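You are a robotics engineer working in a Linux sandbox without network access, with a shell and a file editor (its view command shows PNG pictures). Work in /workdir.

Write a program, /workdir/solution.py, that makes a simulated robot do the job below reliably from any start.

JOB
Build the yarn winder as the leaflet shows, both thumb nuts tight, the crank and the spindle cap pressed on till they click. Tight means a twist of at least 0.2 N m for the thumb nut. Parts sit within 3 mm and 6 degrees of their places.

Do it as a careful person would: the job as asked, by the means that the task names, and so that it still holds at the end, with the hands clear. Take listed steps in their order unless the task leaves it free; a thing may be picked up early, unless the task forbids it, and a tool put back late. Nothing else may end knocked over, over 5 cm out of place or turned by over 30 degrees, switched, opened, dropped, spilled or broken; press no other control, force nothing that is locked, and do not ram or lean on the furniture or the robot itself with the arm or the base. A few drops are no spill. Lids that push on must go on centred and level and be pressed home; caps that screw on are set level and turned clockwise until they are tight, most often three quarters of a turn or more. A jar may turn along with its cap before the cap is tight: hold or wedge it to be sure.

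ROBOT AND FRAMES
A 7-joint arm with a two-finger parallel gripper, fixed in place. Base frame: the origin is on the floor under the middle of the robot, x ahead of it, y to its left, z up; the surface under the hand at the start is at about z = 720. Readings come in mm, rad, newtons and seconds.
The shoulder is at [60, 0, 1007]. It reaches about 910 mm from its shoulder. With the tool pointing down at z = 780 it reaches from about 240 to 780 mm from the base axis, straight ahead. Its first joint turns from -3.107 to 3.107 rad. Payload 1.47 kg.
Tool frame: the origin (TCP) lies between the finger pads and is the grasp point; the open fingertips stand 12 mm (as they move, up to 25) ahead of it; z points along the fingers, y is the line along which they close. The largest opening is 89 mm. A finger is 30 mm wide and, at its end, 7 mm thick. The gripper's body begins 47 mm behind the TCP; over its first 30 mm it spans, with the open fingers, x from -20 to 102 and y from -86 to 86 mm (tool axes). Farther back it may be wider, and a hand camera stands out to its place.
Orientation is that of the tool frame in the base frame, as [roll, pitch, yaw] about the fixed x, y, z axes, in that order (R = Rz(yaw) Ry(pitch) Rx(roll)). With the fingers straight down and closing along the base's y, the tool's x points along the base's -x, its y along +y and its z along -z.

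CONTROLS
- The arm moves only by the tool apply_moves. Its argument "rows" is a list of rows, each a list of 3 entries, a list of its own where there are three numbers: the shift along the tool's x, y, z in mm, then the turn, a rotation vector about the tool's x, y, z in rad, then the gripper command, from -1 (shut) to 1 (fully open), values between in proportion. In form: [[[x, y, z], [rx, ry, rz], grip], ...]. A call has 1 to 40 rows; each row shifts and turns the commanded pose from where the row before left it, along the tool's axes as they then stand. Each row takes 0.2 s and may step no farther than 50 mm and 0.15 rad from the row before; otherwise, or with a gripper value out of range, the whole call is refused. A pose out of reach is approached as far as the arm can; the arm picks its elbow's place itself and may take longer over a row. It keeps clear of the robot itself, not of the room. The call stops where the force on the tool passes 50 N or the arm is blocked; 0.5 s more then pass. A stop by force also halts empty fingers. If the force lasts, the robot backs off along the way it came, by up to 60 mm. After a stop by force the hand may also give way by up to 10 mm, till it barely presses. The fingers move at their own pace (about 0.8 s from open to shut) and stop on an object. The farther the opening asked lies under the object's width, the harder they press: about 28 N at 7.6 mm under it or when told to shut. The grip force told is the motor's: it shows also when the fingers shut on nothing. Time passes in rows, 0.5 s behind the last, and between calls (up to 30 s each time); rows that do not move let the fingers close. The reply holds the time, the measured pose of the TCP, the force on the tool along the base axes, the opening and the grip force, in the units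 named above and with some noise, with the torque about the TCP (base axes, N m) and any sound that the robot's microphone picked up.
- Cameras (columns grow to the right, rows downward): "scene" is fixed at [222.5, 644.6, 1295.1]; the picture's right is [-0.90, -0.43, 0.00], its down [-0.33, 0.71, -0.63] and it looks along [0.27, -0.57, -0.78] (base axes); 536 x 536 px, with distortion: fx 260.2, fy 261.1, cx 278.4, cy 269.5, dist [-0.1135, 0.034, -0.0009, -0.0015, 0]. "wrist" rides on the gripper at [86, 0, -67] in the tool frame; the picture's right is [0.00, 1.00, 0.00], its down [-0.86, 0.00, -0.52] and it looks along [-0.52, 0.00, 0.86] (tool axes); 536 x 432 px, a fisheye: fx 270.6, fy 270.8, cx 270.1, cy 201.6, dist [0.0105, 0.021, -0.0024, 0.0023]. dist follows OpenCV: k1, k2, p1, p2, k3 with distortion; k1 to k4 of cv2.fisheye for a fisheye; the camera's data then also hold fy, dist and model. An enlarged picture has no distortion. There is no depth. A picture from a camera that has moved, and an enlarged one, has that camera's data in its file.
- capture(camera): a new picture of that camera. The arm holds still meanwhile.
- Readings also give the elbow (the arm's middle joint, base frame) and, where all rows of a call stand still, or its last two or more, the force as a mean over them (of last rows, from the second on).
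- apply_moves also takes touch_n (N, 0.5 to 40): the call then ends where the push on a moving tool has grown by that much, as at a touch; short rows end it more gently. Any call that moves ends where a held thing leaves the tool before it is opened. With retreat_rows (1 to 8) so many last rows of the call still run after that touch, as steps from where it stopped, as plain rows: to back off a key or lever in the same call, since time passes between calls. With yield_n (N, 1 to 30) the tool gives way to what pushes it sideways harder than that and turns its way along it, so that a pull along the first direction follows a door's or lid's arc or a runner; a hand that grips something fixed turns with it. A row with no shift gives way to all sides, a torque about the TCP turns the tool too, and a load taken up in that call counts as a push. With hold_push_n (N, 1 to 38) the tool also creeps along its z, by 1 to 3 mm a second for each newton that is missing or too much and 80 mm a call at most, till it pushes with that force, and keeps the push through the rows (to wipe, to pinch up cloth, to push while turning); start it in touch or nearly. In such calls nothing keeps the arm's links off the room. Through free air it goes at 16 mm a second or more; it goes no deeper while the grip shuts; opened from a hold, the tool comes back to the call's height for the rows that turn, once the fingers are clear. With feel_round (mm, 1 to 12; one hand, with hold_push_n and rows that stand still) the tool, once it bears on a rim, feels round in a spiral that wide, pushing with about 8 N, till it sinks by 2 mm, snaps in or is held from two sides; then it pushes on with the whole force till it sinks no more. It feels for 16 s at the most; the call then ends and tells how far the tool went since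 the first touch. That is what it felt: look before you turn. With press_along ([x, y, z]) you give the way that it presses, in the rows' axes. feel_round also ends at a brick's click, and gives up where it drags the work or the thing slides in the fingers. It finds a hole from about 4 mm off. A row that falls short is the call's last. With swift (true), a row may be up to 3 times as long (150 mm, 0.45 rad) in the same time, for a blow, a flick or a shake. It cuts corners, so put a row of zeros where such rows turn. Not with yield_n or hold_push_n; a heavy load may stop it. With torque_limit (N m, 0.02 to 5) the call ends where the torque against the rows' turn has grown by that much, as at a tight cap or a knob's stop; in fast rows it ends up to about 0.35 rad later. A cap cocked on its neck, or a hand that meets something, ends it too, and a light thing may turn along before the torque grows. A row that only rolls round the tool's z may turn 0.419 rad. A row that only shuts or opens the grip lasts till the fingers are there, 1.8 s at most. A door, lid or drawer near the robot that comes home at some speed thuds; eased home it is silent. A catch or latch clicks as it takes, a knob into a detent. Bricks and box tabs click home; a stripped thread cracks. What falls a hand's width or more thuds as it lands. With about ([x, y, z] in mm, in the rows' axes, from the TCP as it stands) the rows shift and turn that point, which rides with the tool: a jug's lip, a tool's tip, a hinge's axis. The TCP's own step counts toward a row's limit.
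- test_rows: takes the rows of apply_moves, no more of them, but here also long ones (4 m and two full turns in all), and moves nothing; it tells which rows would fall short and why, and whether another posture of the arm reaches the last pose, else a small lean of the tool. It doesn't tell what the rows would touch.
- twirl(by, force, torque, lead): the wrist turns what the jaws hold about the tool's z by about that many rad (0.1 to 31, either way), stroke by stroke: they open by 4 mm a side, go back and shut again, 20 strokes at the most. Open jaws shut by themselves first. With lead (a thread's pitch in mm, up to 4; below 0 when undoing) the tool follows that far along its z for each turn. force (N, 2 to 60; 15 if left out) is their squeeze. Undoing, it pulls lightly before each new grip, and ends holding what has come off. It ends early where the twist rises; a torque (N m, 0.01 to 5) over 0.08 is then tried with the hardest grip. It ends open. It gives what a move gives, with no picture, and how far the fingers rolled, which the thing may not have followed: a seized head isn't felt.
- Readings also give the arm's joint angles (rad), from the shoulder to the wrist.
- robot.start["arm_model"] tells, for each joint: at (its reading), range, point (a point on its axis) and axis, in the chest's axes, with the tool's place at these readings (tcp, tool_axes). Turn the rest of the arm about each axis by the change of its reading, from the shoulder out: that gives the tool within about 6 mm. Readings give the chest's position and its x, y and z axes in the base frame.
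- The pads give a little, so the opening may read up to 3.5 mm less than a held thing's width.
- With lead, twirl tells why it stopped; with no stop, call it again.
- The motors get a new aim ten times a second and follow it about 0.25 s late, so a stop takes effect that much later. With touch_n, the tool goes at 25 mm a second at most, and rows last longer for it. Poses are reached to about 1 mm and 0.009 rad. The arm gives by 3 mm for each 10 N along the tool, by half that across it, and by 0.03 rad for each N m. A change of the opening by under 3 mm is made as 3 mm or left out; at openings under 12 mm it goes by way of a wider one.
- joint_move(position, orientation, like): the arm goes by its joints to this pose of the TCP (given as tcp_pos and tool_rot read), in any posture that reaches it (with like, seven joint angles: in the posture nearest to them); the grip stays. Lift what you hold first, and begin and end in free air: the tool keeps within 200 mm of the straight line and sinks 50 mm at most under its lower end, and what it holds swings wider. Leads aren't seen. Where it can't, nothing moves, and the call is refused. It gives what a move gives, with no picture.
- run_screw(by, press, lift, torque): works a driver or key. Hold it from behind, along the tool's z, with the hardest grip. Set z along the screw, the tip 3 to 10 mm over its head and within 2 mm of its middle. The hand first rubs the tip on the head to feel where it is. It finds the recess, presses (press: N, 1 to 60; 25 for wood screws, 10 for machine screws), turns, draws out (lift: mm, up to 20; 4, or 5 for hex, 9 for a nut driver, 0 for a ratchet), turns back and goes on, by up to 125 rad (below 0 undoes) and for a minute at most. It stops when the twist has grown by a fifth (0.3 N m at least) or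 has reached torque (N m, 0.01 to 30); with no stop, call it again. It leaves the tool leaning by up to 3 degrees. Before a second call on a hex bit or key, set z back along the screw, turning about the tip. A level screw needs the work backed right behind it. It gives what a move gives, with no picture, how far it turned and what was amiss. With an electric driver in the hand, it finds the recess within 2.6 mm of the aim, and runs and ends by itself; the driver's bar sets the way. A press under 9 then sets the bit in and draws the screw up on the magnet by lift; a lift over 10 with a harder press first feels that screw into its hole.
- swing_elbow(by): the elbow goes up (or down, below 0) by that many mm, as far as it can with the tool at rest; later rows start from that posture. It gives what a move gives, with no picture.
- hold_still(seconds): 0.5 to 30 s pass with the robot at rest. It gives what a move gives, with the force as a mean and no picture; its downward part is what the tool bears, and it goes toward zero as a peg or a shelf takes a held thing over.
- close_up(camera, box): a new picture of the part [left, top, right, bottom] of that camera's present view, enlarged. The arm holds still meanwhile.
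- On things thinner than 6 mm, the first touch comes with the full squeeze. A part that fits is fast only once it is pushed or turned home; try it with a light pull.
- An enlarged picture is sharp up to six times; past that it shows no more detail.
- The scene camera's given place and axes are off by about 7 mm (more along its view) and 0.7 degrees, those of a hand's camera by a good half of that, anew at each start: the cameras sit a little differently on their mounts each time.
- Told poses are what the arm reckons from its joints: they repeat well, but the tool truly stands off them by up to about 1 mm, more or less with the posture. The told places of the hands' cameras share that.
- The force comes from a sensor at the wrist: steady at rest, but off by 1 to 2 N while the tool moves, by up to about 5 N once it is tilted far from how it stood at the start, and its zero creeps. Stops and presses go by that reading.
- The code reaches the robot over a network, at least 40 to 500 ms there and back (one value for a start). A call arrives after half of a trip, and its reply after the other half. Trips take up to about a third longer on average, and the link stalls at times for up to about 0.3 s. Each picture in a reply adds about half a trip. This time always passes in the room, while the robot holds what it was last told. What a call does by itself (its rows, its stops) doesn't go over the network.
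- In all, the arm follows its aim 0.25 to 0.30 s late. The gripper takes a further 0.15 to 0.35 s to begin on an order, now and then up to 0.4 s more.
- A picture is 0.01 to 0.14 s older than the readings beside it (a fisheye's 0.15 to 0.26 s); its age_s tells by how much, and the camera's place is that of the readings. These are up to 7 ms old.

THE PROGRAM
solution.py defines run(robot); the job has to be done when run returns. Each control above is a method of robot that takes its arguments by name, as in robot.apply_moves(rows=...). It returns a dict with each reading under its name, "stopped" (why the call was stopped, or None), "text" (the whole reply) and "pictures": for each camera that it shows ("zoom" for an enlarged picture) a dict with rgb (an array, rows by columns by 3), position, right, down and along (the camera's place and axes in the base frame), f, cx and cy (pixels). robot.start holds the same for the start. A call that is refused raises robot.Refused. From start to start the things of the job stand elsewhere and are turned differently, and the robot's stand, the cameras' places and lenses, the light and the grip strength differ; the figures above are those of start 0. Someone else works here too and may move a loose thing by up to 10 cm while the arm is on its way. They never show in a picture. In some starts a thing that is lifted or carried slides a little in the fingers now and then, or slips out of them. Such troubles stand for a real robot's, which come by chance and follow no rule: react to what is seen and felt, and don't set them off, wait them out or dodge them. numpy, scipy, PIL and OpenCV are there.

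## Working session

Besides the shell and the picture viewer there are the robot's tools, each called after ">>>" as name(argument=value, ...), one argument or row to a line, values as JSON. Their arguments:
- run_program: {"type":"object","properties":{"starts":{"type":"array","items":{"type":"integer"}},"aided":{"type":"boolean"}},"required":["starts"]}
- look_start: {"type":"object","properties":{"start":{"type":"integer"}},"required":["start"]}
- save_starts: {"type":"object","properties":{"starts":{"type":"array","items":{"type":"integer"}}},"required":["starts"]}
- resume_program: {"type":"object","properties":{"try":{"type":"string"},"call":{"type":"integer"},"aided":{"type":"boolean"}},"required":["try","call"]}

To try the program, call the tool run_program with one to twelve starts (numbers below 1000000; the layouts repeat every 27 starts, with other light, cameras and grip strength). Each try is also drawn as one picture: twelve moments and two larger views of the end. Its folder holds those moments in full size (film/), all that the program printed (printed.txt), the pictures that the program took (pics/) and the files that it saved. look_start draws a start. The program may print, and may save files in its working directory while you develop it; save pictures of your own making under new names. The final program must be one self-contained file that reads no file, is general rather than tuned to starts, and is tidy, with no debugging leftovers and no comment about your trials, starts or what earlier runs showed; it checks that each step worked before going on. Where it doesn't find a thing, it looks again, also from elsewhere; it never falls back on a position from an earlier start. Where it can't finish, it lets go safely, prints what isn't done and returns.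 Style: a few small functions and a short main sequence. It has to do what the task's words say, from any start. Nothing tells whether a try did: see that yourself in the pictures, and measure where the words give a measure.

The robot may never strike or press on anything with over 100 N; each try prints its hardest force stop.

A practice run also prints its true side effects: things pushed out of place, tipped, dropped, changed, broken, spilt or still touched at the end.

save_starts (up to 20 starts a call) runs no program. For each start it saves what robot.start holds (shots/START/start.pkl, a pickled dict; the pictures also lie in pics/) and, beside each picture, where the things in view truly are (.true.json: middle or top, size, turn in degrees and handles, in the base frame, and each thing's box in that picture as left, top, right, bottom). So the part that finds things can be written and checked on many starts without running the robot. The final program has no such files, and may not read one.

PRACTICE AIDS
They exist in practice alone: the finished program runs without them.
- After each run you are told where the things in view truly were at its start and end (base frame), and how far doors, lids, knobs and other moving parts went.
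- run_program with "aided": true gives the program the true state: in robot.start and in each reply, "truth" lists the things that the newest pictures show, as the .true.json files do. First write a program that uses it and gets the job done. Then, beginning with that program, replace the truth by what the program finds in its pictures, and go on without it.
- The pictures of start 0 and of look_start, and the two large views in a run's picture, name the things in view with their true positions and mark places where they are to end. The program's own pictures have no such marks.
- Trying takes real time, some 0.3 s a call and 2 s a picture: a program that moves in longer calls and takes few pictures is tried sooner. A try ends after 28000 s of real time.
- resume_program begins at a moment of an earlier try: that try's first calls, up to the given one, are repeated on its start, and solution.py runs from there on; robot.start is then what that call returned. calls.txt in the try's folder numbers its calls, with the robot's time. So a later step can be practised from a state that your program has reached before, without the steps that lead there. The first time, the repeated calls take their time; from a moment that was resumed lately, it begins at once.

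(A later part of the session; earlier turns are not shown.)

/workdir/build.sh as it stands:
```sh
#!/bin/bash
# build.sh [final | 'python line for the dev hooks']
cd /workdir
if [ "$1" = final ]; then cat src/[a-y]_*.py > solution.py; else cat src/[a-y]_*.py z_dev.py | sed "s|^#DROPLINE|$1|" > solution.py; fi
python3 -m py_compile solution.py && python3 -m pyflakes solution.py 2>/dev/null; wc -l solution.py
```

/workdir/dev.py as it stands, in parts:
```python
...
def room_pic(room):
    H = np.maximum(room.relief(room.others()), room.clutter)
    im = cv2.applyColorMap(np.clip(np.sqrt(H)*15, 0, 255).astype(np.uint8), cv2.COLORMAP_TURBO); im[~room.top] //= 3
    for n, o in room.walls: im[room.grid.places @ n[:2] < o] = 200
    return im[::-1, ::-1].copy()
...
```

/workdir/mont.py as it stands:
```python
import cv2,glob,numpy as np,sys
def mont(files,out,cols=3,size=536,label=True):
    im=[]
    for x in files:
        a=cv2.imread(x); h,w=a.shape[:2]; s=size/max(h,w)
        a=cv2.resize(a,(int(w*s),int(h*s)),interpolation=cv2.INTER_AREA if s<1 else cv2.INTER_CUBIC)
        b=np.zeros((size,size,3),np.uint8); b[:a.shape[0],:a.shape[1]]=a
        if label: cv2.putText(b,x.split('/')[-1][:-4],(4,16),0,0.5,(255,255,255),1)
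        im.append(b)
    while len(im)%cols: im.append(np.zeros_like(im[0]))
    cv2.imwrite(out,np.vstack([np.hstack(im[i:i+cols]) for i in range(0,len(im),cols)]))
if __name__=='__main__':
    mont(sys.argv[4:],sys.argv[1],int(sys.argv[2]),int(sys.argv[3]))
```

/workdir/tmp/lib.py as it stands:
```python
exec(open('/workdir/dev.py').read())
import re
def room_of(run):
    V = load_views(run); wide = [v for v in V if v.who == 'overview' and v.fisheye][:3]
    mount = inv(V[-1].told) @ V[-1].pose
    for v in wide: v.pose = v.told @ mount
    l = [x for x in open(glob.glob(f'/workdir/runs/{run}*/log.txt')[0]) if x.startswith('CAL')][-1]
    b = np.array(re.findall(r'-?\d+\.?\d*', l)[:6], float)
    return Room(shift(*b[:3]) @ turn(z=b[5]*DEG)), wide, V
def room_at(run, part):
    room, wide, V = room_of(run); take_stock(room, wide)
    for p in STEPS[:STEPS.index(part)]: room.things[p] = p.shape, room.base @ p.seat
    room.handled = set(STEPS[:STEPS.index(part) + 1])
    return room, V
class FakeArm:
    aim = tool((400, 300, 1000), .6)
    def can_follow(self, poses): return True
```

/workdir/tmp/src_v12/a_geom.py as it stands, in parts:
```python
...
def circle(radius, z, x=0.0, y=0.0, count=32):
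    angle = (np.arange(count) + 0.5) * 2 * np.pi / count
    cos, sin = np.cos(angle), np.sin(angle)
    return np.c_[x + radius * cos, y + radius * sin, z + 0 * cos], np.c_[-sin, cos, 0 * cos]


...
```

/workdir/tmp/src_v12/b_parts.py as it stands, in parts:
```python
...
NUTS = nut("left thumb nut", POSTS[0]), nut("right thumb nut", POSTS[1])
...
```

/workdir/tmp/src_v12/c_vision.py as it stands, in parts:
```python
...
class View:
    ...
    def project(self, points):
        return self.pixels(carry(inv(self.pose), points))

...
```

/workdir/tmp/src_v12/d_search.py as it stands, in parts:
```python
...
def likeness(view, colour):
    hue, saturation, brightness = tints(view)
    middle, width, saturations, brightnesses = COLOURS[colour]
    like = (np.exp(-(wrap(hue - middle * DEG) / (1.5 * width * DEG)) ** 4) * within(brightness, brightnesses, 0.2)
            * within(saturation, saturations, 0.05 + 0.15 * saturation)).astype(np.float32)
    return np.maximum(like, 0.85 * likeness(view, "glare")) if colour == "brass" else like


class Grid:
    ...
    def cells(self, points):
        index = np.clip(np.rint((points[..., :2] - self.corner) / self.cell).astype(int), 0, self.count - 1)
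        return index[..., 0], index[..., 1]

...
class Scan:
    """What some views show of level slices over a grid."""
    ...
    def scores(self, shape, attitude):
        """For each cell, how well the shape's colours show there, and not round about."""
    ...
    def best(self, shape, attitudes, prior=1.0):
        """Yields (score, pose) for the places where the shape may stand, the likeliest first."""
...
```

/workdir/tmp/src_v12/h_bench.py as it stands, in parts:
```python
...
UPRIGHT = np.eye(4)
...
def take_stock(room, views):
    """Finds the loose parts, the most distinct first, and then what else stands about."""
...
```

>>> run_program(
  starts=[3000,3001,3002,3003,3004,3005,3006,3007,3008,3009,3010,3011],
)

```text
start 3000: the program ran to its end; ended at 1899 s after 889 calls; force stops 0; side effects: none; picture: runs/048_start3000/film.png
truly, at the start (base frame, mm): red gear middle [271.0, 495.0, 747.0], turned -121.0 degrees; blue gear middle [358.0, 583.0, 735.0], turned 163.0 degrees; spindle gear middle [571.0, 209.0, 796.0], turned 9.0 degrees; gear bridge middle [377.0, 307.0, 734.0], turned -46.0 degrees; cone platter middle [629.0, 20.0, 729.0], turned -132.0 degrees; winding cone middle [772.0, 218.0, 761.0], turned 130.0 degrees; tall yarn guide middle [597.0, 135.0, 794.0], turned 47.0 degrees; short yarn guide middle [556.0, 91.0, 772.0], turned 47.0 degrees; thumb nut middle [507.0, 180.0, 727.0], turned -65.0 degrees; thumb nut middle [362.0, 199.0, 727.0], turned -155.0 degrees; winder crank middle [412.0, 392.0, 730.0], turned -80.0 degrees; spindle cap middle [673.0, 238.0, 729.0], turned 159.0 degrees; guide block middle [577.0, 113.0, 732.0], turned -43.0 degrees; bridge rest middle [377.0, 307.0, 725.0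], turned -46.0 degrees
truly, at the end (base frame, mm): red gear middle [477.0, 463.0, 772.0], turned -148.0 degrees; blue gear middle [524.0, 416.0, 760.0], turned 136.0 degrees; gear bridge middle [513.0, 428.0, 762.0], turned -45.0 degrees; cone platter middle [554.0, 386.0, 797.0], turned -119.0 degrees; winding cone middle [554.0, 386.0, 847.0], turned 159.0 degrees; tall yarn guide middle [646.0, 338.0, 792.0], turned 136.0 degrees; short yarn guide middle [603.0, 295.0, 770.0], turned 136.0 degrees; thumb nut middle [435.0, 506.0, 773.0], turned -79.0 degrees; thumb nut middle [590.0, 350.0, 773.0], turned -110.0 degrees; winder crank middle [462.0, 446.0, 808.0], turned -42.0 degrees; spindle cap middle [554.0, 386.0, 898.0], turned -173.0 degrees; leaflet middle [690.0, 657.0, 853.0], turned -44.0 degrees; bridge rest middle [377.0, 307.0, 725.0], turned -46.0 degrees
left thumb nut: it has moved
left thumb nut: tight at 0.32 N m
right thumb nut: tight at 0.28 N m
The yarn winder is built.

start 3001: the program ran to its end; ended at 1692 s after 774 calls; force stops 0; side effects: none; picture: runs/048_start3001/film.png
truly, at the start (base frame, mm): red gear middle [272.0, 409.0, 747.0], turned -39.0 degrees; blue gear middle [285.0, 549.0, 735.0], turned -130.0 degrees; spindle gear middle [662.0, 172.0, 796.0], turned -110.0 degrees; gear bridge middle [403.0, 171.0, 734.0], turned -50.0 degrees; cone platter middle [559.0, 150.0, 729.0], turned 47.0 degrees; winding cone middle [846.0, 214.0, 761.0], turned 51.0 degrees; tall yarn guide middle [646.0, 40.0, 794.0], turned 65.0 degrees; short yarn guide middle [620.0, -14.0, 772.0], turned 65.0 degrees; thumb nut middle [380.0, 470.0, 727.0], turned -26.0 degrees; thumb nut middle [667.0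, 324.0, 727.0], turned 26.0 degrees; winder crank middle [720.0, 229.0, 730.0], turned 98.0 degrees; spindle cap middle [376.0, 365.0, 729.0], turned -137.0 degrees; bridge rest middle [403.0, 171.0, 725.0], turned -50.0 degrees; green braiding bobbin middle [167.0, 547.0, 738.0], turned -45.0 degrees; blue braiding bobbin middle [106.0, 502.0, 738.0], turned -45.0 degrees; red braiding bobbin middle [212.0, 608.0, 738.0], turned -45.0 degrees
truly, at the end (base frame, mm): red gear middle [477.0, 393.0, 773.0], turned -20.0 degrees; blue gear middle [524.0, 346.0, 760.0], turned -158.0 degrees; gear bridge middle [512.0, 357.0, 762.0], turned -45.0 degrees; cone platter middle [555.0, 315.0, 797.0], turned -73.0 degrees; winding cone middle [555.0, 316.0, 847.0], turned 112.0 degrees; tall yarn guide middle [645.0, 267.0, 792.0], turned 136.0 degrees; short yarn guide middle [603.0, 225.0, 770.0], turned -45.0 degrees; thumb nut middle [590.0, 280.0, 773.0], turned -80.0 degrees; thumb nut middle [435.0, 435.0, 773.0], turned -177.0 degrees; winder crank middle [461.0, 377.0, 808.0], turned -46.0 degrees; spindle cap middle [554.0, 315.0, 898.0], turned -137.0 degrees; leaflet middle [696.0, 512.0, 853.0], turned -49.0 degrees; bridge rest middle [403.0, 172.0, 725.0], turned -50.0 degrees
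left thumb nut: tight at 0.30 N m
right thumb nut: tight at 0.29 N m
The yarn winder is built.

start 3002: the program ran to its end; ended at 1773 s after 851 calls; force stops 0; side effects: none; picture: runs/048_start3002/film.png
truly, at the start (base frame, mm): red gear middle [168.0, 610.0, 747.0], turned 99.0 degrees; blue gear middle [208.0, 481.0, 735.0], turned -68.0 degrees; spindle gear middle [622.0, 337.0, 796.0], turned -26.0 degrees; gear bridge middle [212.0, 340.0, 734.0], turned -33.0 degrees; cone platter middle [366.0, 211.0, 729.0], turned 166.0 degrees; winding cone middle [550.0, 258.0, 761.0], turned -143.0 degrees; tall yarn guide middle [554.0, 136.0, 794.0], turned 21.0 degrees; short yarn guide middle [499.0, 114.0, 772.0], turned 21.0 degrees; thumb nut middle [177.0, 258.0, 727.0], turned 47.0 degrees; thumb nut middle [408.0, 573.0, 727.0], turned -66.0 degrees; winder crank middle [485.0, 429.0, 730.0], turned -23.0 degrees; spindle cap middle [273.0, 179.0, 729.0], turned -1.0 degrees; guide block middle [527.0, 125.0, 732.0], turned -69.0 degrees; bridge rest middle [212.0, 340.0, 725.0], turned -33.0 degrees
truly, at the end (base frame, mm): red gear middle [336.0, 463.0, 773.0], turned 83.0 degrees; blue gear middle [383.0, 416.0, 760.0], turned -22.0 degrees; gear bridge middle [371.0, 428.0, 762.0], turned -45.0 degrees; cone platter middle [413.0, 386.0, 797.0], turned -27.0 degrees; winding cone middle [413.0, 386.0, 847.0], turned -124.0 degrees; tall yarn guide middle [504.0, 338.0, 792.0], turned -45.0 degrees; short yarn guide middle [461.0, 295.0, 770.0], turned 135.0 degrees; thumb nut middle [449.0, 350.0, 773.0], turned 67.0 degrees; thumb nut middle [293.0, 506.0, 773.0], turned -119.0 degrees; winder crank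 middle [319.0, 447.0, 808.0], turned -44.0 degrees; spindle cap middle [413.0, 386.0, 898.0], turned 0.0 degrees; leaflet middle [637.0, 540.0, 853.0], turned -48.0 degrees; bridge rest middle [212.0, 340.0, 725.0], turned -33.0 degrees
left thumb nut: tight at 0.33 N m
right thumb nut: tight at 0.30 N m
The yarn winder is built.

start 3003: the program ran to its end; ended at 1599 s after 829 calls; force stops 0; side effects: none; picture: runs/048_start3003/film.png
truly, at the start (base frame, mm): red gear middle [474.0, 242.0, 747.0], turned 111.0 degrees; blue gear middle [652.0, 350.0, 735.0], turned -100.0 degrees; spindle gear middle [685.0, 97.0, 796.0], turned 108.0 degrees; gear bridge middle [347.0, 212.0, 734.0], turned -42.0 degrees; cone platter middle [744.0, 239.0, 729.0], turned 134.0 degrees; winding cone middle [791.0, 153.0, 761.0], turned 172.0 degrees; tall yarn guide middle [595.0, 59.0, 794.0], turned 44.0 degrees; short yarn guide middle [552.0, 18.0, 772.0], turned 44.0 degrees; thumb nut middle [614.0, 133.0, 727.0], turned 13.0 degrees; thumb nut middle [376.0, 553.0, 727.0], turned -130.0 degrees; winder crank middle [519.0, 107.0, 730.0], turned 144.0 degrees; spindle cap middle [570.0, 174.0, 729.0], turned 11.0 degrees; green braiding bobbin middle [167.0, 547.0, 738.0], turned -45.0 degrees; blue braiding bobbin middle [106.0, 502.0, 738.0], turned -45.0 degrees; red braiding bobbin middle [212.0, 608.0, 738.0], turned -45.0 degrees; yellow braiding bobbin middle [114.0, 600.0, 738.0], turned -45.0 degrees
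truly, at the end (base frame, mm): red gear middle [477.0, 393.0, 772.0], turned 161.0 degrees; blue gear middle [524.0, 346.0, 760.0], turned -90.0 degrees; gear bridge middle [513.0, 358.0, 762.0], turned -45.0 degrees; cone platter middle [554.0, 315.0, 797.0], turned -92.0 degrees; winding cone middle [555.0, 315.0, 847.0], turned -173.0 degrees; tall yarn guide middle [645.0, 267.0, 792.0], turned 135.0 degrees; short yarn guide middle [603.0, 225.0, 770.0], turned 135.0 degrees; thumb nut middle [590.0, 280.0, 773.0], turned 47.0 degrees; thumb nut middle [435.0, 435.0, 773.0], turned -171.0 degrees; winder crank middle [461.0, 376.0, 808.0], turned -44.0 degrees; spindle cap middle [554.0, 315.0, 898.0], turned -6.0 degrees; leaflet middle [697.0, 580.0, 853.0], turned -48.0 degrees; bridge rest middle [347.0, 212.0, 725.0], turned -42.0 degrees
blue gear: it has moved
left thumb nut: tight at 0.34 N m
right thumb nut: tight at 0.29 N m
The yarn winder is built.

start 3004: the program ran to its end; ended at 1505 s after 559 calls; force stops 0; side effects: none; picture: runs/048_start3004/film.png
truly, at the start (base frame, mm): red gear middle [230.0, 429.0, 747.0], turned 93.0 degrees; blue gear middle [492.0, 503.0, 735.0], turned -33.0 degrees; spindle gear middle [675.0, 259.0, 796.0], turned 70.0 degrees; gear bridge middle [351.0, 217.0, 734.0], turned -47.0 degrees; cone platter middle [580.0, 213.0, 729.0], turned -50.0 degrees; winding cone middle [759.0, 316.0, 761.0], turned 48.0 degrees; tall yarn guide middle [523.0, 122.0, 794.0], turned 48.0 degrees; short yarn guide middle [482.0, 78.0, 772.0], turned 48.0 degrees; thumb nut middle [164.0, 628.0, 727.0], turned -10.0 degrees; thumb nut middle [563.0, 458.0, 727.0], turned 38.0 degrees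; winder crank middle [405.0, 288.0, 730.0], turned 93.0 degrees; spindle cap middle [653.0, 120.0, 729.0], turned 121.0 degrees; bridge rest middle [351.0, 217.0, 725.0], turned -47.0 degrees; guide block middle [503.0, 100.0, 732.0], turned -42.0 degrees; blue braiding bobbin middle [35.0, 573.0, 738.0], turned -45.0 degrees; green braiding bobbin middle [97.0, 617.0, 738.0], turned -45.0 degrees
truly, at the end (base frame, mm): red gear middle [406.0, 464.0, 772.0], turned 71.0 degrees; blue gear middle [454.0, 416.0, 760.0], turned -22.0 degrees; spindle gear middle [484.0, 386.0, 821.0], turned 101.0 degrees; gear bridge middle [442.0, 428.0, 762.0], turned -45.0 degrees; cone platter middle [580.0, 213.0, 729.0], turned -50.0 degrees; winding cone middle [759.0, 316.0, 761.0], turned 48.0 degrees; tall yarn guide middle [523.0, 122.0, 794.0], turned 48.0 degrees; short yarn guide middle [482.0, 78.0, 772.0], turned 48.0 degrees; thumb nut middle [164.0, 628.0, 727.0], turned -10.0 degrees; thumb nut middle [364.0, 506.0, 773.0], turned 85.0 degrees; winder crank middle [405.0, 288.0, 730.0], turned 93.0 degrees; spindle cap middle [653.0, 120.0, 729.0], turned 121.0 degrees; green braiding bobbin middle [88.0, 732.0, 738.0], turned -45.0 degrees; yellow braiding bobbin middle [44.0, 670.0, 738.0], turned -45.0 degrees; red braiding bobbin middle [141.0, 679.0, 738.0], turned -45.0 degrees; blue braiding bobbin middle [150.0, 776.0, 738.0], turned -45.0 degrees
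left thumb nut: tight at 0.24 N m
right thumb nut: it is nowhere to be seen
right thumb nut: it is nowhere to be seen
right thumb nut: it is nowhere to be seen
right thumb nut: it is nowhere to be seen
Stopped: the right thumb nut could not be fitted. Not done: right thumb nut, winder crank, cone platter, winding cone, spindle cap, tall yarn guide, short yarn guide.

start 3005: the program ran to its end; ended at 1559 s after 844 calls; force stops 0; side effects: none; picture: runs/048_start3005/film.png
truly, at the start (base frame, mm): red gear middle [172.0, 477.0, 747.0], turned -92.0 degrees; blue gear middle [271.0, 576.0, 735.0], turned 151.0 degrees; spindle gear middle [625.0, 38.0, 796.0], turned 29.0 degrees; gear bridge middle [334.0, 250.0, 734.0], turned -42.0 degrees; cone platter middle [515.0, 189.0, 729.0], turned -132.0 degrees; winding cone middle [711.0, 307.0, 761.0], turned 6.0 degrees; tall yarn guide middle [550.0, 81.0, 794.0], turned 38.0 degrees; short yarn guide middle [503.0, 44.0, 772.0], turned 38.0 degrees; thumb nut middle [537.0, 501.0, 727.0], turned -81.0 degrees; thumb nut middle [251.0, 423.0, 727.0], turned -48.0 degrees; winder crank middle [424.0, 285.0, 730.0], turned 93.0 degrees; spindle cap middle [654.0, 397.0, 729.0], turned -3.0 degrees; bridge rest middle [334.0, 250.0, 725.0], turned -42.0 degrees; blue braiding bobbin middle [70.0, 537.0, 738.0], turned -45.0 degrees; green braiding bobbin middle [132.0, 582.0, 738.0], turned -45.0 degrees
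truly, at the end (base frame, mm): red gear middle [442.0, 428.0, 772.0], turned -122.0 degrees; blue gear middle [489.0, 381.0, 760.0], turned 113.0 degrees; gear bridge middle [477.0, 392.0, 762.0], turned -45.0 degrees; cone platter middle [519.0, 351.0, 797.0], turned -103.0 degrees; winding cone middle [519.0, 351.0, 847.0], turned 6.0 degrees; tall yarn guide middle [610.0, 302.0, 792.0], turned 135.0 degrees; short yarn guide middle [568.0, 260.0, 770.0], turned 135.0 degrees; thumb nut middle [399.0, 470.0, 773.0], turned -152.0 degrees; thumb nut middle [555.0, 315.0, 773.0], turned -27.0 degrees; winder crank middle [426.0, 412.0, 808.0], turned -45.0 degrees; spindle cap middle [519.0, 351.0, 898.0], turned 43.0 degrees; bridge rest middle [334.0, 250.0, 725.0], turned -42.0 degrees; leaflet middle [747.0, 511.0, 853.0], turned -43.0 degrees
left thumb nut: tight at 0.30 N m
right thumb nut: tight at 0.29 N m
The yarn winder is built.

start 3006: the program ran to its end; ended at 1845 s after 879 calls; force stops 0; side effects: none; picture: runs/048_start3006/film.png
truly, at the start (base frame, mm): red gear middle [267.0, 380.0, 747.0], turned 141.0 degrees; blue gear middle [345.0, 463.0, 735.0], turned 54.0 degrees; spindle gear middle [844.0, 202.0, 796.0], turned -35.0 degrees; gear bridge middle [383.0, 165.0, 734.0], turned -43.0 degrees; cone platter middle [755.0, 128.0, 729.0], turned -90.0 degrees; winding cone middle [701.0, -59.0, 761.0], turned -4.0 degrees; tall yarn guide middle [557.0, 89.0, 794.0], turned 76.0 degrees; short yarn guide middle [543.0, 30.0, 772.0], turned 76.0 degrees; thumb nut middle [315.0, 310.0, 727.0], turned 104.0 degrees; thumb nut middle [508.0, 222.0, 727.0], turned 127.0 degrees; winder crank middle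 [497.0, 519.0, 730.0], turned -10.0 degrees; spindle cap middle [617.0, -21.0, 729.0], turned 151.0 degrees; bridge rest middle [383.0, 165.0, 725.0], turned -43.0 degrees; guide block middle [550.0, 59.0, 732.0], turned -14.0 degrees; leaflet middle [730.0, 536.0, 853.0], turned -45.0 degrees; green braiding bobbin middle [203.0, 511.0, 738.0], turned -45.0 degrees
truly, at the end (base frame, mm): red gear middle [513.0, 357.0, 772.0], turned 148.0 degrees; blue gear middle [559.0, 310.0, 760.0], turned 22.0 degrees; gear bridge middle [548.0, 322.0, 762.0], turned -45.0 degrees; cone platter middle [590.0, 280.0, 797.0], turned -74.0 degrees; winding cone middle [589.0, 280.0, 847.0], turned -107.0 degrees; tall yarn guide middle [681.0, 232.0, 792.0], turned 136.0 degrees; short yarn guide middle [639.0, 189.0, 770.0], turned 135.0 degrees; thumb nut middle [626.0, 244.0, 773.0], turned 137.0 degrees; thumb nut middle [470.0, 400.0, 773.0], turned 85.0 degrees; winder crank middle [497.0, 341.0, 808.0], turned -45.0 degrees; spindle cap middle [590.0, 280.0, 898.0], turned -179.0 degrees; leaflet middle [730.0, 536.0, 853.0], turned -45.0 degrees; bridge rest middle [383.0, 165.0, 725.0], turned -43.0 degrees
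left thumb nut: tight at 0.28 N m
right thumb nut: tight at 0.29 N m
The yarn winder is built.

start 3007: the program ran to its end; ended at 1676 s after 877 calls; force stops 0; side effects: none; picture: runs/048_start3007/film.png
truly, at the start (base frame, mm): red gear middle [334.0, 450.0, 747.0], turned 46.0 degrees; blue gear middle [197.0, 453.0, 735.0], turned -122.0 degrees; spindle gear middle [685.0, 206.0, 796.0], turned -177.0 degrees; gear bridge middle [410.0, 245.0, 734.0], turned -58.0 degrees; cone platter middle [802.0, 233.0, 729.0], turned 155.0 degrees; winding cone middle [715.0, 366.0, 761.0], turned 113.0 degrees; tall yarn guide middle [684.0, 99.0, 794.0], turned 31.0 degrees; short yarn guide middle [633.0, 68.0, 772.0], turned 31.0 degrees; thumb nut middle [431.0, 358.0, 727.0], turned -147.0 degrees; thumb nut middle [661.0, 440.0, 727.0], turned 5.0 degrees; winder crank middle [531.0, 282.0, 730.0], turned -42.0 degrees; spindle cap middle [557.0, 211.0, 729.0], turned 54.0 degrees
truly, at the end (base frame, mm): red gear middle [513.0, 428.0, 772.0], turned 32.0 degrees; blue gear middle [560.0, 381.0, 760.0], turned -157.0 degrees; gear bridge middle [547.0, 393.0, 762.0], turned -45.0 degrees; cone platter middle [589.0, 351.0, 797.0], turned 155.0 degrees; winding cone middle [590.0, 351.0, 847.0], turned 113.0 degrees; tall yarn guide middle [681.0, 302.0, 792.0], turned 135.0 degrees; short yarn guide middle [638.0, 260.0, 770.0], turned 136.0 degrees; thumb nut middle [626.0, 315.0, 773.0], turned -115.0 degrees; thumb nut middle [470.0, 470.0, 773.0], turned -8.0 degrees; winder crank middle [496.0, 412.0, 808.0], turned -45.0 degrees; spindle cap middle [590.0, 351.0, 898.0], turned 54.0 degrees; leaflet middle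 [809.0, 526.0, 853.0], turned -52.0 degrees; bridge rest middle [410.0, 245.0, 725.0], turned -58.0 degrees
left thumb nut: tight at 0.28 N m
right thumb nut: tight at 0.31 N m
The yarn winder is built.

start 3008: the program ran to its end; ended at 1826 s after 1021 calls; force stops 0; side effects: none; picture: runs/048_start3008/film.png
truly, at the start (base frame, mm): red gear middle [208.0, 467.0, 747.0], turned 35.0 degrees; blue gear middle [289.0, 543.0, 735.0], turned -9.0 degrees; spindle gear middle [580.0, -20.0, 796.0], turned 38.0 degrees; gear bridge middle [330.0, 266.0, 734.0], turned -49.0 degrees; cone platter middle [603.0, 192.0, 729.0], turned -125.0 degrees; winding cone middle [661.0, 357.0, 761.0], turned -160.0 degrees; tall yarn guide middle [529.0, 124.0, 794.0], turned 64.0 degrees; short yarn guide middle [503.0, 70.0, 772.0], turned 64.0 degrees; thumb nut middle [368.0, 325.0, 727.0], turned -115.0 degrees; thumb nut middle [269.0, 241.0, 727.0], turned 100.0 degrees; winder crank middle [662.0, 107.0, 730.0], turned 15.0 degrees; spindle cap middle [468.0, 225.0, 729.0], turned -139.0 degrees; bridge rest middle [330.0, 266.0, 725.0], turned -49.0 degrees; guide block middle [516.0, 97.0, 732.0], turned -26.0 degrees
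truly, at the end (base frame, mm): red gear middle [442.0, 428.0, 772.0], turned 65.0 degrees; blue gear middle [489.0, 381.0, 760.0], turned -34.0 degrees; spindle gear middle [519.0, 351.0, 821.0], turned -61.0 degrees; gear bridge middle [478.0, 393.0, 762.0], turned -45.0 degrees; cone platter middle [519.0, 350.0, 797.0], turned -65.0 degrees; winding cone middle [519.0, 351.0, 847.0], turned -160.0 degrees; tall yarn guide middle [610.0, 302.0, 792.0], turned 134.0 degrees; short yarn guide middle [568.0, 260.0, 770.0], turned -45.0 degrees; thumb nut middle [399.0, 470.0, 773.0], turned 91.0 degrees; winder crank middle [425.0, 412.0, 808.0], turned -45.0 degrees; spindle cap middle [519.0, 351.0, 898.0], turned -138.0 degrees; bridge rest middle [331.0, 266.0, 725.0], turned -49.0 degrees; leaflet middle [635.0, 620.0, 853.0], turned -39.0 degrees; yellow braiding bobbin middle [238.0, 688.0, 738.0], turned -45.0 degrees; red braiding bobbin middle [177.0, 644.0, 738.0], turned -45.0 degrees; green braiding bobbin middle [132.0, 582.0, 738.0], turned -45.0 degrees
red gear: it slipped from the fingers
left thumb nut: tight at 0.32 N m
right thumb nut: it slipped from the fingers
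right thumb nut: it slipped from the fingers
right thumb nut: tight at 0.37 N m
short yarn guide: it slipped from the fingers
The yarn winder is built.

start 3009: the program ran to its end; ended at 1724 s after 869 calls; force stops 0; side effects: none; picture: runs/048_start3009/film.png
truly, at the start (base frame, mm): red gear middle [287.0, 521.0, 747.0], turned 129.0 degrees; blue gear middle [342.0, 669.0, 735.0], turned -20.0 degrees; spindle gear middle [755.0, 321.0, 796.0], turned -179.0 degrees; gear bridge middle [364.0, 294.0, 734.0], turned -45.0 degrees; cone platter middle [675.0, 114.0, 729.0], turned 140.0 degrees; winding cone middle [851.0, 343.0, 761.0], turned -163.0 degrees; tall yarn guide middle [625.0, 204.0, 794.0], turned 37.0 degrees; short yarn guide middle [578.0, 168.0, 772.0], turned 37.0 degrees; thumb nut middle [608.0, 495.0, 727.0], turned -15.0 degrees; thumb nut middle [508.0, 232.0, 727.0], turned 64.0 degrees; winder crank middle [411.0, 344.0, 730.0], turned 110.0 degrees; spindle cap middle [229.0, 360.0, 729.0], turned 106.0 degrees; blue braiding bobbin middle [106.0, 573.0, 738.0], turned -45.0 degrees; green braiding bobbin middle [167.0, 617.0, 738.0], turned -45.0 degrees; red braiding bobbin middle [53.0, 626.0, 738.0], turned -45.0 degrees; bridge rest middle [364.0, 294.0, 725.0], turned -45.0 degrees
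truly, at the end (base frame, mm): red gear middle [477.0, 464.0, 772.0], turned 148.0 degrees; blue gear middle [524.0, 416.0, 760.0], turned -45.0 degrees; gear bridge middle [512.0, 428.0, 762.0], turned -45.0 degrees; cone platter middle [555.0, 386.0, 797.0], turned -9.0 degrees; winding cone middle [554.0, 387.0, 847.0], turned -88.0 degrees; tall yarn guide middle [646.0, 338.0, 792.0], turned 135.0 degrees; short yarn guide middle [603.0, 295.0, 770.0], turned 134.0 degrees; thumb nut middle [435.0, 506.0, 773.0], turned 20.0 degrees; thumb nut middle [590.0, 350.0, 773.0], turned 101.0 degrees; winder crank middle [461.0, 447.0, 808.0], turned -46.0 degrees; spindle cap middle [554.0, 386.0, 898.0], turned 90.0 degrees; leaflet middle [684.0, 628.0, 853.0], turned -40.0 degrees; bridge rest middle [364.0, 294.0, 725.0], turned -45.0 degrees; guide block middle [600.0, 186.0, 732.0], turned -53.0 degrees
gear bridge: it slipped from the fingers
left thumb nut: tight at 0.30 N m
right thumb nut: tight at 0.29 N m
cone platter: it slipped from the fingers
The yarn winder is built.

start 3010: the program ran to its end; ended at 1576 s after 849 calls; force stops 0; side effects: none; picture: runs/048_start3010/film.png
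truly, at the start (base frame, mm): red gear middle [365.0, 326.0, 747.0], turned 44.0 degrees; blue gear middle [494.0, 429.0, 735.0], turned 87.0 degrees; spindle gear middle [854.0, 140.0, 796.0], turned -129.0 degrees; gear bridge middle [446.0, 110.0, 734.0], turned -49.0 degrees; cone platter middle [632.0, 53.0, 729.0], turned -51.0 degrees; winding cone middle [801.0, 224.0, 761.0], turned -176.0 degrees; tall yarn guide middle [670.0, -46.0, 794.0], turned 45.0 degrees; short yarn guide middle [627.0, -89.0, 772.0], turned 45.0 degrees; thumb nut middle [618.0, 447.0, 727.0], turned 45.0 degrees; thumb nut middle [641.0, 367.0, 727.0], turned 110.0 degrees; winder crank middle [479.0, 255.0, 730.0], turned 110.0 degrees; spindle cap middle [805.0, 63.0, 729.0], turned 4.0 degrees; bridge rest middle [446.0, 110.0, 725.0], turned -49.0 degrees
truly, at the end (base frame, mm): red gear middle [548.0, 322.0, 772.0], turned 83.0 degrees; blue gear middle [595.0, 275.0, 760.0], turned 68.0 degrees; gear bridge middle [583.0, 286.0, 762.0], turned -45.0 degrees; cone platter middle [625.0, 245.0, 797.0], turned 104.0 degrees; winding cone middle [625.0, 245.0, 847.0], turned -162.0 degrees; tall yarn guide middle [716.0, 196.0, 792.0], turned 136.0 degrees; short yarn guide middle [674.0, 153.0, 770.0], turned 134.0 degrees; thumb nut middle [505.0, 364.0, 773.0], turned -178.0 degrees; thumb nut middle [661.0, 209.0, 773.0], turned 141.0 degrees; winder crank middle [532.0, 306.0, 808.0], turned -45.0 degrees; spindle cap middle [625.0, 245.0, 898.0], turned 35.0 degrees; leaflet middle [800.0, 460.0, 853.0], turned -44.0 degrees; bridge rest middle [446.0, 110.0, 725.0], turned -49.0 degrees
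blue gear: it has moved
left thumb nut: tight at 0.35 N m
right thumb nut: tight at 0.33 N m
The yarn winder is built.

start 3011: the program ran to its end; ended at 1946 s after 807 calls; force stops 0; side effects: none; picture: runs/048_start3011/film.png
truly, at the start (base frame, mm): red gear middle [287.0, 367.0, 747.0], turned -55.0 degrees; blue gear middle [376.0, 524.0, 735.0], turned 37.0 degrees; spindle gear middle [796.0, 119.0, 796.0], turned 66.0 degrees; gear bridge middle [434.0, 217.0, 734.0], turned -43.0 degrees; cone platter middle [582.0, 96.0, 729.0], turned 39.0 degrees; winding cone middle [883.0, 202.0, 761.0], turned -111.0 degrees; tall yarn guide middle [716.0, -30.0, 794.0], turned 64.0 degrees; short yarn guide middle [690.0, -84.0, 772.0], turned 64.0 degrees; thumb nut middle [656.0, 352.0, 727.0], turned -71.0 degrees; thumb nut middle [437.0, 450.0, 727.0], turned -91.0 degrees; winder crank middle [493.0, 258.0, 730.0], turned -72.0 degrees; spindle cap middle [612.0, -43.0, 729.0], turned -112.0 degrees; bridge rest middle [434.0, 217.0, 725.0], turned -43.0 degrees; guide block middle [703.0, -57.0, 732.0], turned -26.0 degrees
truly, at the end (base frame, mm): red gear middle [548.0, 322.0, 772.0], turned -84.0 degrees; blue gear middle [595.0, 275.0, 760.0], turned 0.0 degrees; gear bridge middle [583.0, 287.0, 762.0], turned -45.0 degrees; cone platter middle [625.0, 245.0, 797.0], turned 39.0 degrees; winding cone middle [626.0, 245.0, 847.0], turned -21.0 degrees; tall yarn guide middle [716.0, 196.0, 792.0], turned 136.0 degrees; short yarn guide middle [674.0, 153.0, 770.0], turned -46.0 degrees; thumb nut middle [661.0, 209.0, 773.0], turned 130.0 degrees; thumb nut middle [505.0, 364.0, 773.0], turned -115.0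 degrees; winder crank middle [532.0, 306.0, 808.0], turned -44.0 degrees; spindle cap middle [625.0, 245.0, 898.0], turned -105.0 degrees; leaflet middle [727.0, 530.0, 853.0], turned -55.0 degrees; bridge rest middle [434.0, 218.0, 725.0], turned -43.0 degrees
blue gear: it has moved
left thumb nut: tight at 0.31 N m
right thumb nut: tight at 0.31 N m
The yarn winder is built.
```

```bash
cd /workdir; grep -E "^(STOCK|IDENT|PEAK)" runs/048_start3004/log.txt | cut -c1-420 | head -40; sed -n '/def room_pic/,/^def /p' dev.py; cat src/d_search.py | sed -n 1,125p
```

```text
STOCK {'base': [441.0, 426.0], 'tall yarn guide': [523.0, 120.0], 'block': [503.0, 98.0], 'short yarn guide': [483.0, 76.0], 'red gear': [229.0, 426.0], 'blue gear': [489.0, 506.0], 'cone platter': [577.0, 210.0], 'winding cone': [755.0, 314.0], 'gear bridge': [349.0, 214.0], 'rest': [349.0, 214.0], 'winder crank': [393.0, 258.0], 'left thumb nut': [563.0, 456.0], 'right thumb nut': [205.0, 714.0], 'spindle gear': [6
PEAK 0.22
PEAK 0.24
PEAK 0.23
PEAK 0.24
IDENT right thumb nut [206.43 717.38 720.  ] [212.45 713.5  726.14] tilt 58 0.13
IDENT right thumb nut [ 41.43 666.38 726.09] [ 42.03 668.77 749.01] tilt 104 0.17
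IDENT right thumb nut [518.28 348.66 765.64] [477.09 389.03 774.41] tilt 72 0.06
IDENT right thumb nut [-21.57 777.38 726.09] [  6.24 761.2  738.8 ] tilt 68 0.11
IDENT right thumb nut [206.43 717.38 720.  ] [212.29 713.26 725.67] tilt 59 0.14
IDENT right thumb nut [ 38.43 666.38 726.09] [ 60.65 662.34 732.97] tilt 90 0.14
IDENT right thumb nut [518.28 348.66 765.64] [480.7  391.19 773.92] tilt 58 0.07
IDENT right thumb nut [206.43 714.38 720.  ] [217.7  728.04 740.33] tilt 42 0.21
IDENT right thumb nut [ 41.43 666.38 726.09] [ 59.04 679.58 747.09] tilt 108 0.13
IDENT right thumb nut [518.28 348.66 765.64] [479.6  392.56 769.71] tilt 37 0.06
IDENT right thumb nut [-21.57 777.38 726.09] [ 10.3  770.26 733.58] tilt 90 0.17
IDENT right thumb nut [206.43 714.38 720.  ] [218.38 725.6  741.44] tilt 42 0.21
IDENT right thumb nut [ 41.43 666.38 726.09] [ 47.06 670.6  744.43] tilt 91 0.16
IDENT right thumb nut [518.28 348.66 765.64] [480.51 379.58 778.97] tilt 90 0.02
IDENT right thumb nut [-21.57 777.38 726.09] [  8.8  775.14 743.71] tilt 90 0.17
def room_pic(room):
    H = np.maximum(room.relief(room.others()), room.clutter)
    im = cv2.applyColorMap(np.clip(np.sqrt(H)*15, 0, 255).astype(np.uint8), cv2.COLORMAP_TURBO); im[~room.top] //= 3
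    for n, o in room.walls: im[room.grid.places @ n[:2] < o] = 200
    return im[::-1, ::-1].copy()
def desc(P): return '(%.0f %.0f %.0f h%.0f l%.0f)' % (*P[:3,3], heading_of(P)/DEG, np.arcsin(P[2,0])/DEG)


# ---------------------------------------------------------------- searching by colour

# Hue (degrees) and its spread, then the ranges of saturation and of brightness against the table's.
COLOURS = {
    "red": (-3, 14, (0.55, 3), (-1, 2)), "blue": (132, 22, (0.25, 3), (-1, 2)),
    "tan": (-58, 13, (0.22, 0.7), (0.15, 2)), "brown": (-42, 15, (0.2, 0.9), (-1.2, 0.4)),
    "yellow": (-80, 10, (0.85, 3), (-0.8, 2)), "brass": (-77, 11, (0.45, 1.4), (-0.6, 2)),
    "purple": (58, 25, (0.3, 3), (-1.2, 2)), "orange": (-48, 13, (0.62, 3), (-0.5, 2)),
    "black": (0, 1e4, (-1, 0.1), (-4, -0.25)), "grey": (0, 1e4, (-1, 0.1), (-0.5, 3)),
    "glare": (0, 1e4, (-1, 0.22), (0.9, 4)), "table": (-140, 35, (0.085, 0.33), (-1.6, 0.7))}


def within(value, limits, softness):
    return np.clip(np.minimum(value - limits[0], limits[1] - value) / softness + 0.5, 0, 1)


@lru_cache(maxsize=4)
def tints(view):
    """Hue, saturation and brightness of each pixel, with the green table as the measure."""
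    logs = np.log(cv2.GaussianBlur(view.rgb.astype(np.float32), (0, 0), 0.8) + 4) - view.table
    red, green, blue = np.moveaxis(logs, -1, 0)
    chroma = (red - green - 0.13) + 1j * (blue - green - 0.11)
    return np.angle(chroma), abs(chroma), logs.max(-1)


@lru_cache(maxsize=12)
def likeness(view, colour):
    hue, saturation, brightness = tints(view)
    middle, width, saturations, brightnesses = COLOURS[colour]
    like = (np.exp(-(wrap(hue - middle * DEG) / (1.5 * width * DEG)) ** 4) * within(brightness, brightnesses, 0.2)
            * within(saturation, saturations, 0.05 + 0.15 * saturation)).astype(np.float32)
    return np.maximum(like, 0.85 * likeness(view, "glare")) if colour == "brass" else like


class Grid:
    """Square cells over the table."""

    def __init__(self, centre, half, cell=2.0):
        self.cell, self.count = cell, 2 * int(half / cell) + 1
        self.corner = np.array(centre[:2]) - cell * (self.count // 2)
        self.places = self.corner + cell * np.moveaxis(np.indices((self.count, self.count)), 0, -1)

    def cells(self, points):
        index = np.clip(np.rint((points[..., :2] - self.corner) / self.cell).astype(int), 0, self.count - 1)
        return index[..., 0], index[..., 1]

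    def pixels(self, view, height):
        """Where the cells show at this height; every fourth one is projected and the rest filled in."""
        coarse = view.project(np.insert(self.places[::4, ::4], 2, TABLE + height, axis=2)).astype(np.float32)
        return cv2.warpAffine(coarse, 4 * np.eye(2, 3), (self.count, self.count), borderMode=cv2.BORDER_REPLICATE)


def uncovered(view, things=()):
    """1 where the picture shows neither the hand nor one of the things, else 0."""
    mask = np.ones(view.rgb.shape[:2], np.float32)
    for shape, pose in (*view.cover, *things):
        for piece in shape:
            points = carry(inv(view.pose) @ pose, skin((piece,), 8))
            points = points[(points[:, 2] > 0) & (norm(points, axis=1) > 40)]
            if len(points) > 2:
                cv2.fillConvexPoly(mask, cv2.convexHull(np.clip(view.pixels(points), -2000, 2000).astype(np.int32)), 0)
    mask[[0, -1]] = mask[:, [0, -1]] = 0
    return cv2.erode(mask, np.ones((7, 7)))


class Scan:
    """What some views show of level slices over a grid."""

    def __init__(self, views, grid, things=()):
        self.views, self.grid, self.slices = views, grid, {}
        self.masks = [uncovered(view, things) for view in views]

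    def per_view(self, colour, height):
        """For each view, the likeness to the colour and whether it sees the cell at all."""
        pixels = [self.grid.pixels(view, height) for view in self.views]
        return (np.array([sample(likeness(view, colour), at) for view, at in zip(self.views, pixels)]),
                np.array([sample(mask, at) for mask, at in zip(self.masks, pixels)]))

    def slice(self, colour, height):
        """The mean likeness over the views that see a cell."""
        if (colour, height) not in self.slices:
            like, seen = self.per_view(colour, height)
            self.slices[colour, height] = (like * seen).sum(0) / np.maximum(seen.sum(0), 1)
        return self.slices[colour, height]

    def scores(self, shape, attitude):
        """For each cell, how well the shape's colours show there, and not round about."""
        total = np.zeros((self.grid.count,) * 2, np.float32)
        for colour, points, weight in probes(shape, attitude):
            for point in points:
                layer = self.slice(colour, 8 * int(np.clip(point[2], 0, 150) // 8) + 4)
                total += weight / len(points) * np.roll(layer, np.rint(-point[:2] / self.grid.cell).astype(int), (0, 1))
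        return total

    def best(self, shape, attitudes, prior=1.0):
        """Yields (score, pose) for the places where the shape may stand, the likeliest first."""
        top, which = -np.inf, 0
        for k, attitude in enumerate(attitudes):
            scores = self.scores(shape, attitude)
            top, which = np.maximum(scores, top), np.where(scores > top, k, which)
        top = top * prior
        while top.max() > 0.2:
            cell = np.unravel_index(top.argmax(), top.shape)
            yield top[cell], shift(*self.grid.places[cell], TABLE) @ attitudes[which[cell]]
            top[norm(self.grid.places - self.grid.places[cell], axis=2) < 25] = 0


def probes(shape, attitude):
    """Yields (colour, points, weight): points just within the shape, then points just round it."""
    colours = sorted({piece.colour for piece in shape} - {None})
    for colour in colours:
        points = carry(attitude, skin(tuple(piece for piece in shape if piece.colour == colour), 3))
        rim = cv2.convexHull(points[:, :2].astype(np.float32))[:, 0]
        points = points[np.random.default_rng(0).choice(len(points), 300)]
        outward = np.c_[unit(points[:, :2] - rim.mean(0)), np.zeros(len(points))]
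        around = points + 7 * outward
        around = around[[cv2.pointPolygonTest(rim, tuple(point[:2]), True) < -4 for point in around]]
        yield colour, (points - 3 * outward)[:50], 1 / len(colours)
        yield colour, around[:40], -1 / len(colours)


def turned(attitude, count):
    return [turn(z=2 * np.pi * k / count) @ attitude for k in range(count)]
```

```bash
cd /workdir/runs/048_start3004/pics; python3 /workdir/mont.py /workdir/tmp/a.png 2 700 010_wrist.png 015_wrist.png 020_wrist.png 000_scene.png
```

```text
[ WARN:0@0.009] global loadsave.cpp:275 findDecoder imread_('010_wrist.png'): can't open/read file: check file path/integrity
Traceback (most recent call last):
  File "/workdir/mont.py", line 13, in <module>
    mont(sys.argv[4:],sys.argv[1],int(sys.argv[2]),int(sys.argv[3]))
    ~~~~^^^^^^^^^^^^^^^^^^^^^^^^^^^^^^^^^^^^^^^^^^^^^^^^^^^^^^^^^^^^
  File "/workdir/mont.py", line 5, in mont
    a=cv2.imread(x); h,w=a.shape[:2]; s=size/max(h,w)
                         ^^^^^^^
AttributeError: 'NoneType' object has no attribute 'shape'
```

View /workdir/tmp/a.png

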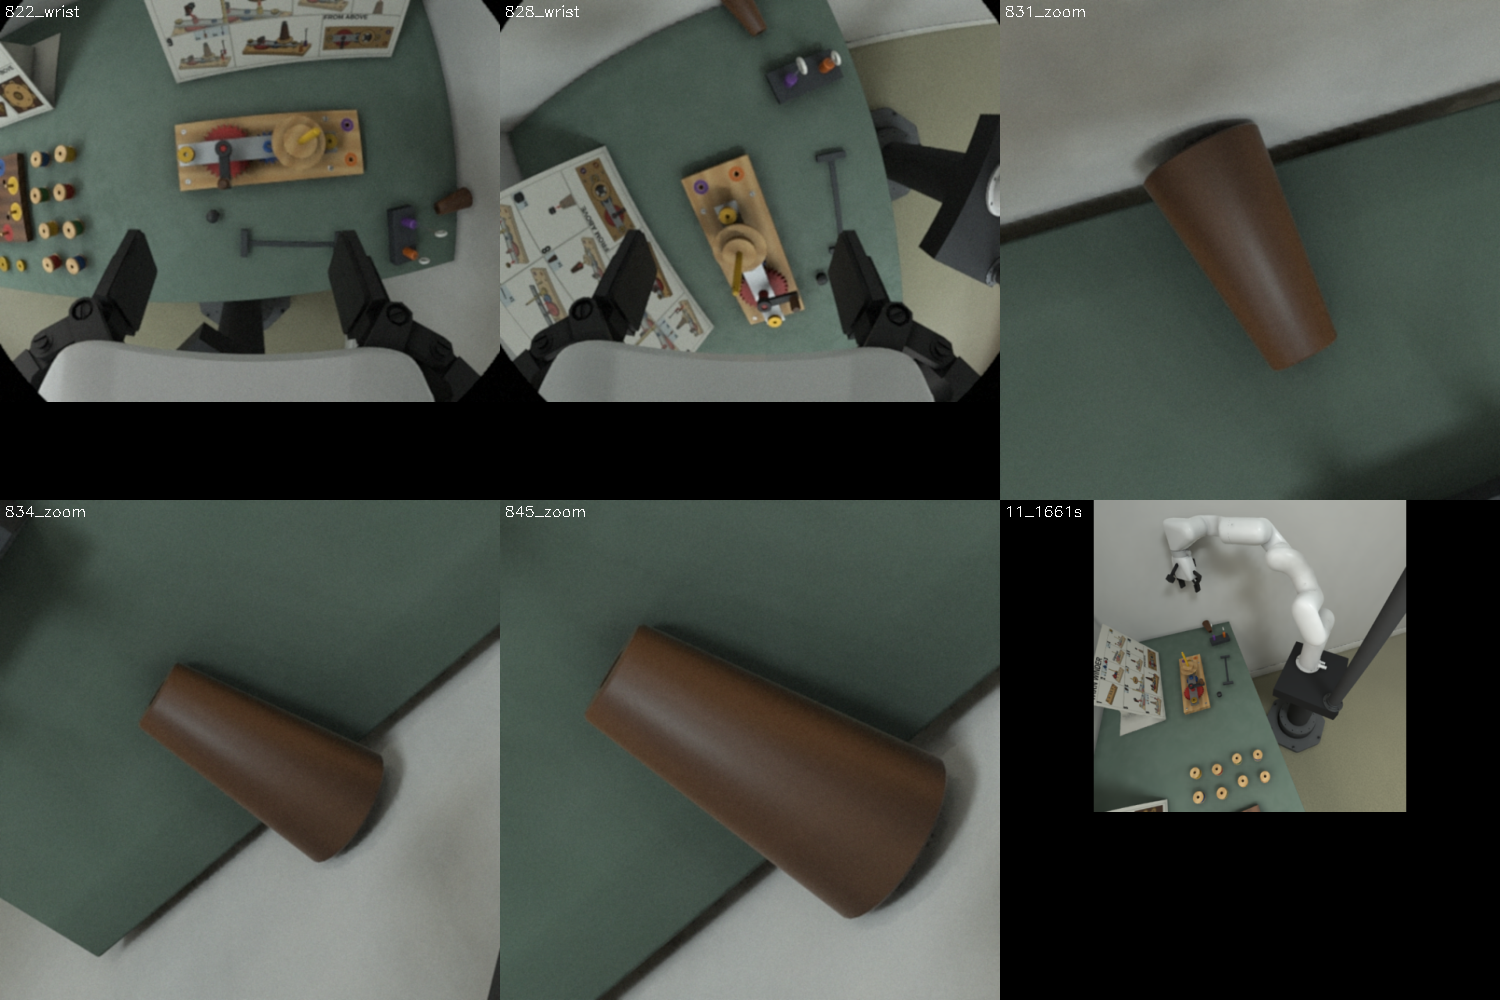

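```bash
cd /workdir; ./build.sh final; cat > tmp/t78.py <<'E'
exec(open('/workdir/tmp/lib.py').read())
room,wide,V=room_of('048_start3004'); take_stock(room,wide)
ims=[]
for v in wide:
    im=v.rgb[:,:,::-1].copy(); u=v.project(np.array([[164,628,730.]]))[0]; cv2.circle(im,tuple(int(x) for x in u),14,(0,0,255),1); 
    lk=(likeness(v,'brass')*255).astype(np.uint8); print(u, lk[int(u[1])-4:int(u[1])+5,int(u[0])-4:int(u[0])+5].mean() if 0<u[0]<535 and 0<u[1]<431 else None)
    ims.append(im)
rp=room_pic(room); c=room.grid.cells(np.array([164,628.])); print('top',room.top[c],'bulky',room.bulky[c],'clutter',room.clutter[c],'hidden',room.hidden[c])
cv2.circle(rp,(room.grid.count-1-int(c[1]),room.grid.count-1-int(c[0])),9,(255,255,255),1)
ims.append(cv2.resize(rp,(536,432)))
cv2.imwrite('tmp/a.png',cv2.resize(np.vstack([np.hstack(ims[:2]),np.hstack(ims[2:])]),None,fx=1.3,fy=1.3))
scan=Scan(wide,room.grid); sc=scan.scores(NUTS[0].shape,UPRIGHT); print('score at nut',sc[c[0]-3:c[0]+4,c[1]-3:c[1]+4].max())
print([(round(float(s),2),p[:2,3].round().tolist()) for s,p in islice(scan.best(NUTS[0].shape,[UPRIGHT],room.top&~room.bulky),8)])
E
python3 tmp/t78.py
```

```text
1954 solution.py
[ 94.65 178.96] 0.5555555555555556
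[284.13  32.83] 10.358024691358025
[314.37 399.35] 0.0
top True bulky False clutter 45.0 hidden True
score at nut 0.25750116
[(0.99, [562.0, 456.0]), (0.84, [204.0, 714.0]), (0.83, [48.0, 664.0]), (0.55, [664.0, 244.0]), (0.47, [-24.0, 786.0]), (0.46, [20.0, 830.0]), (0.46, [666.0, 270.0]), (0.42, [42.0, 816.0])]
```

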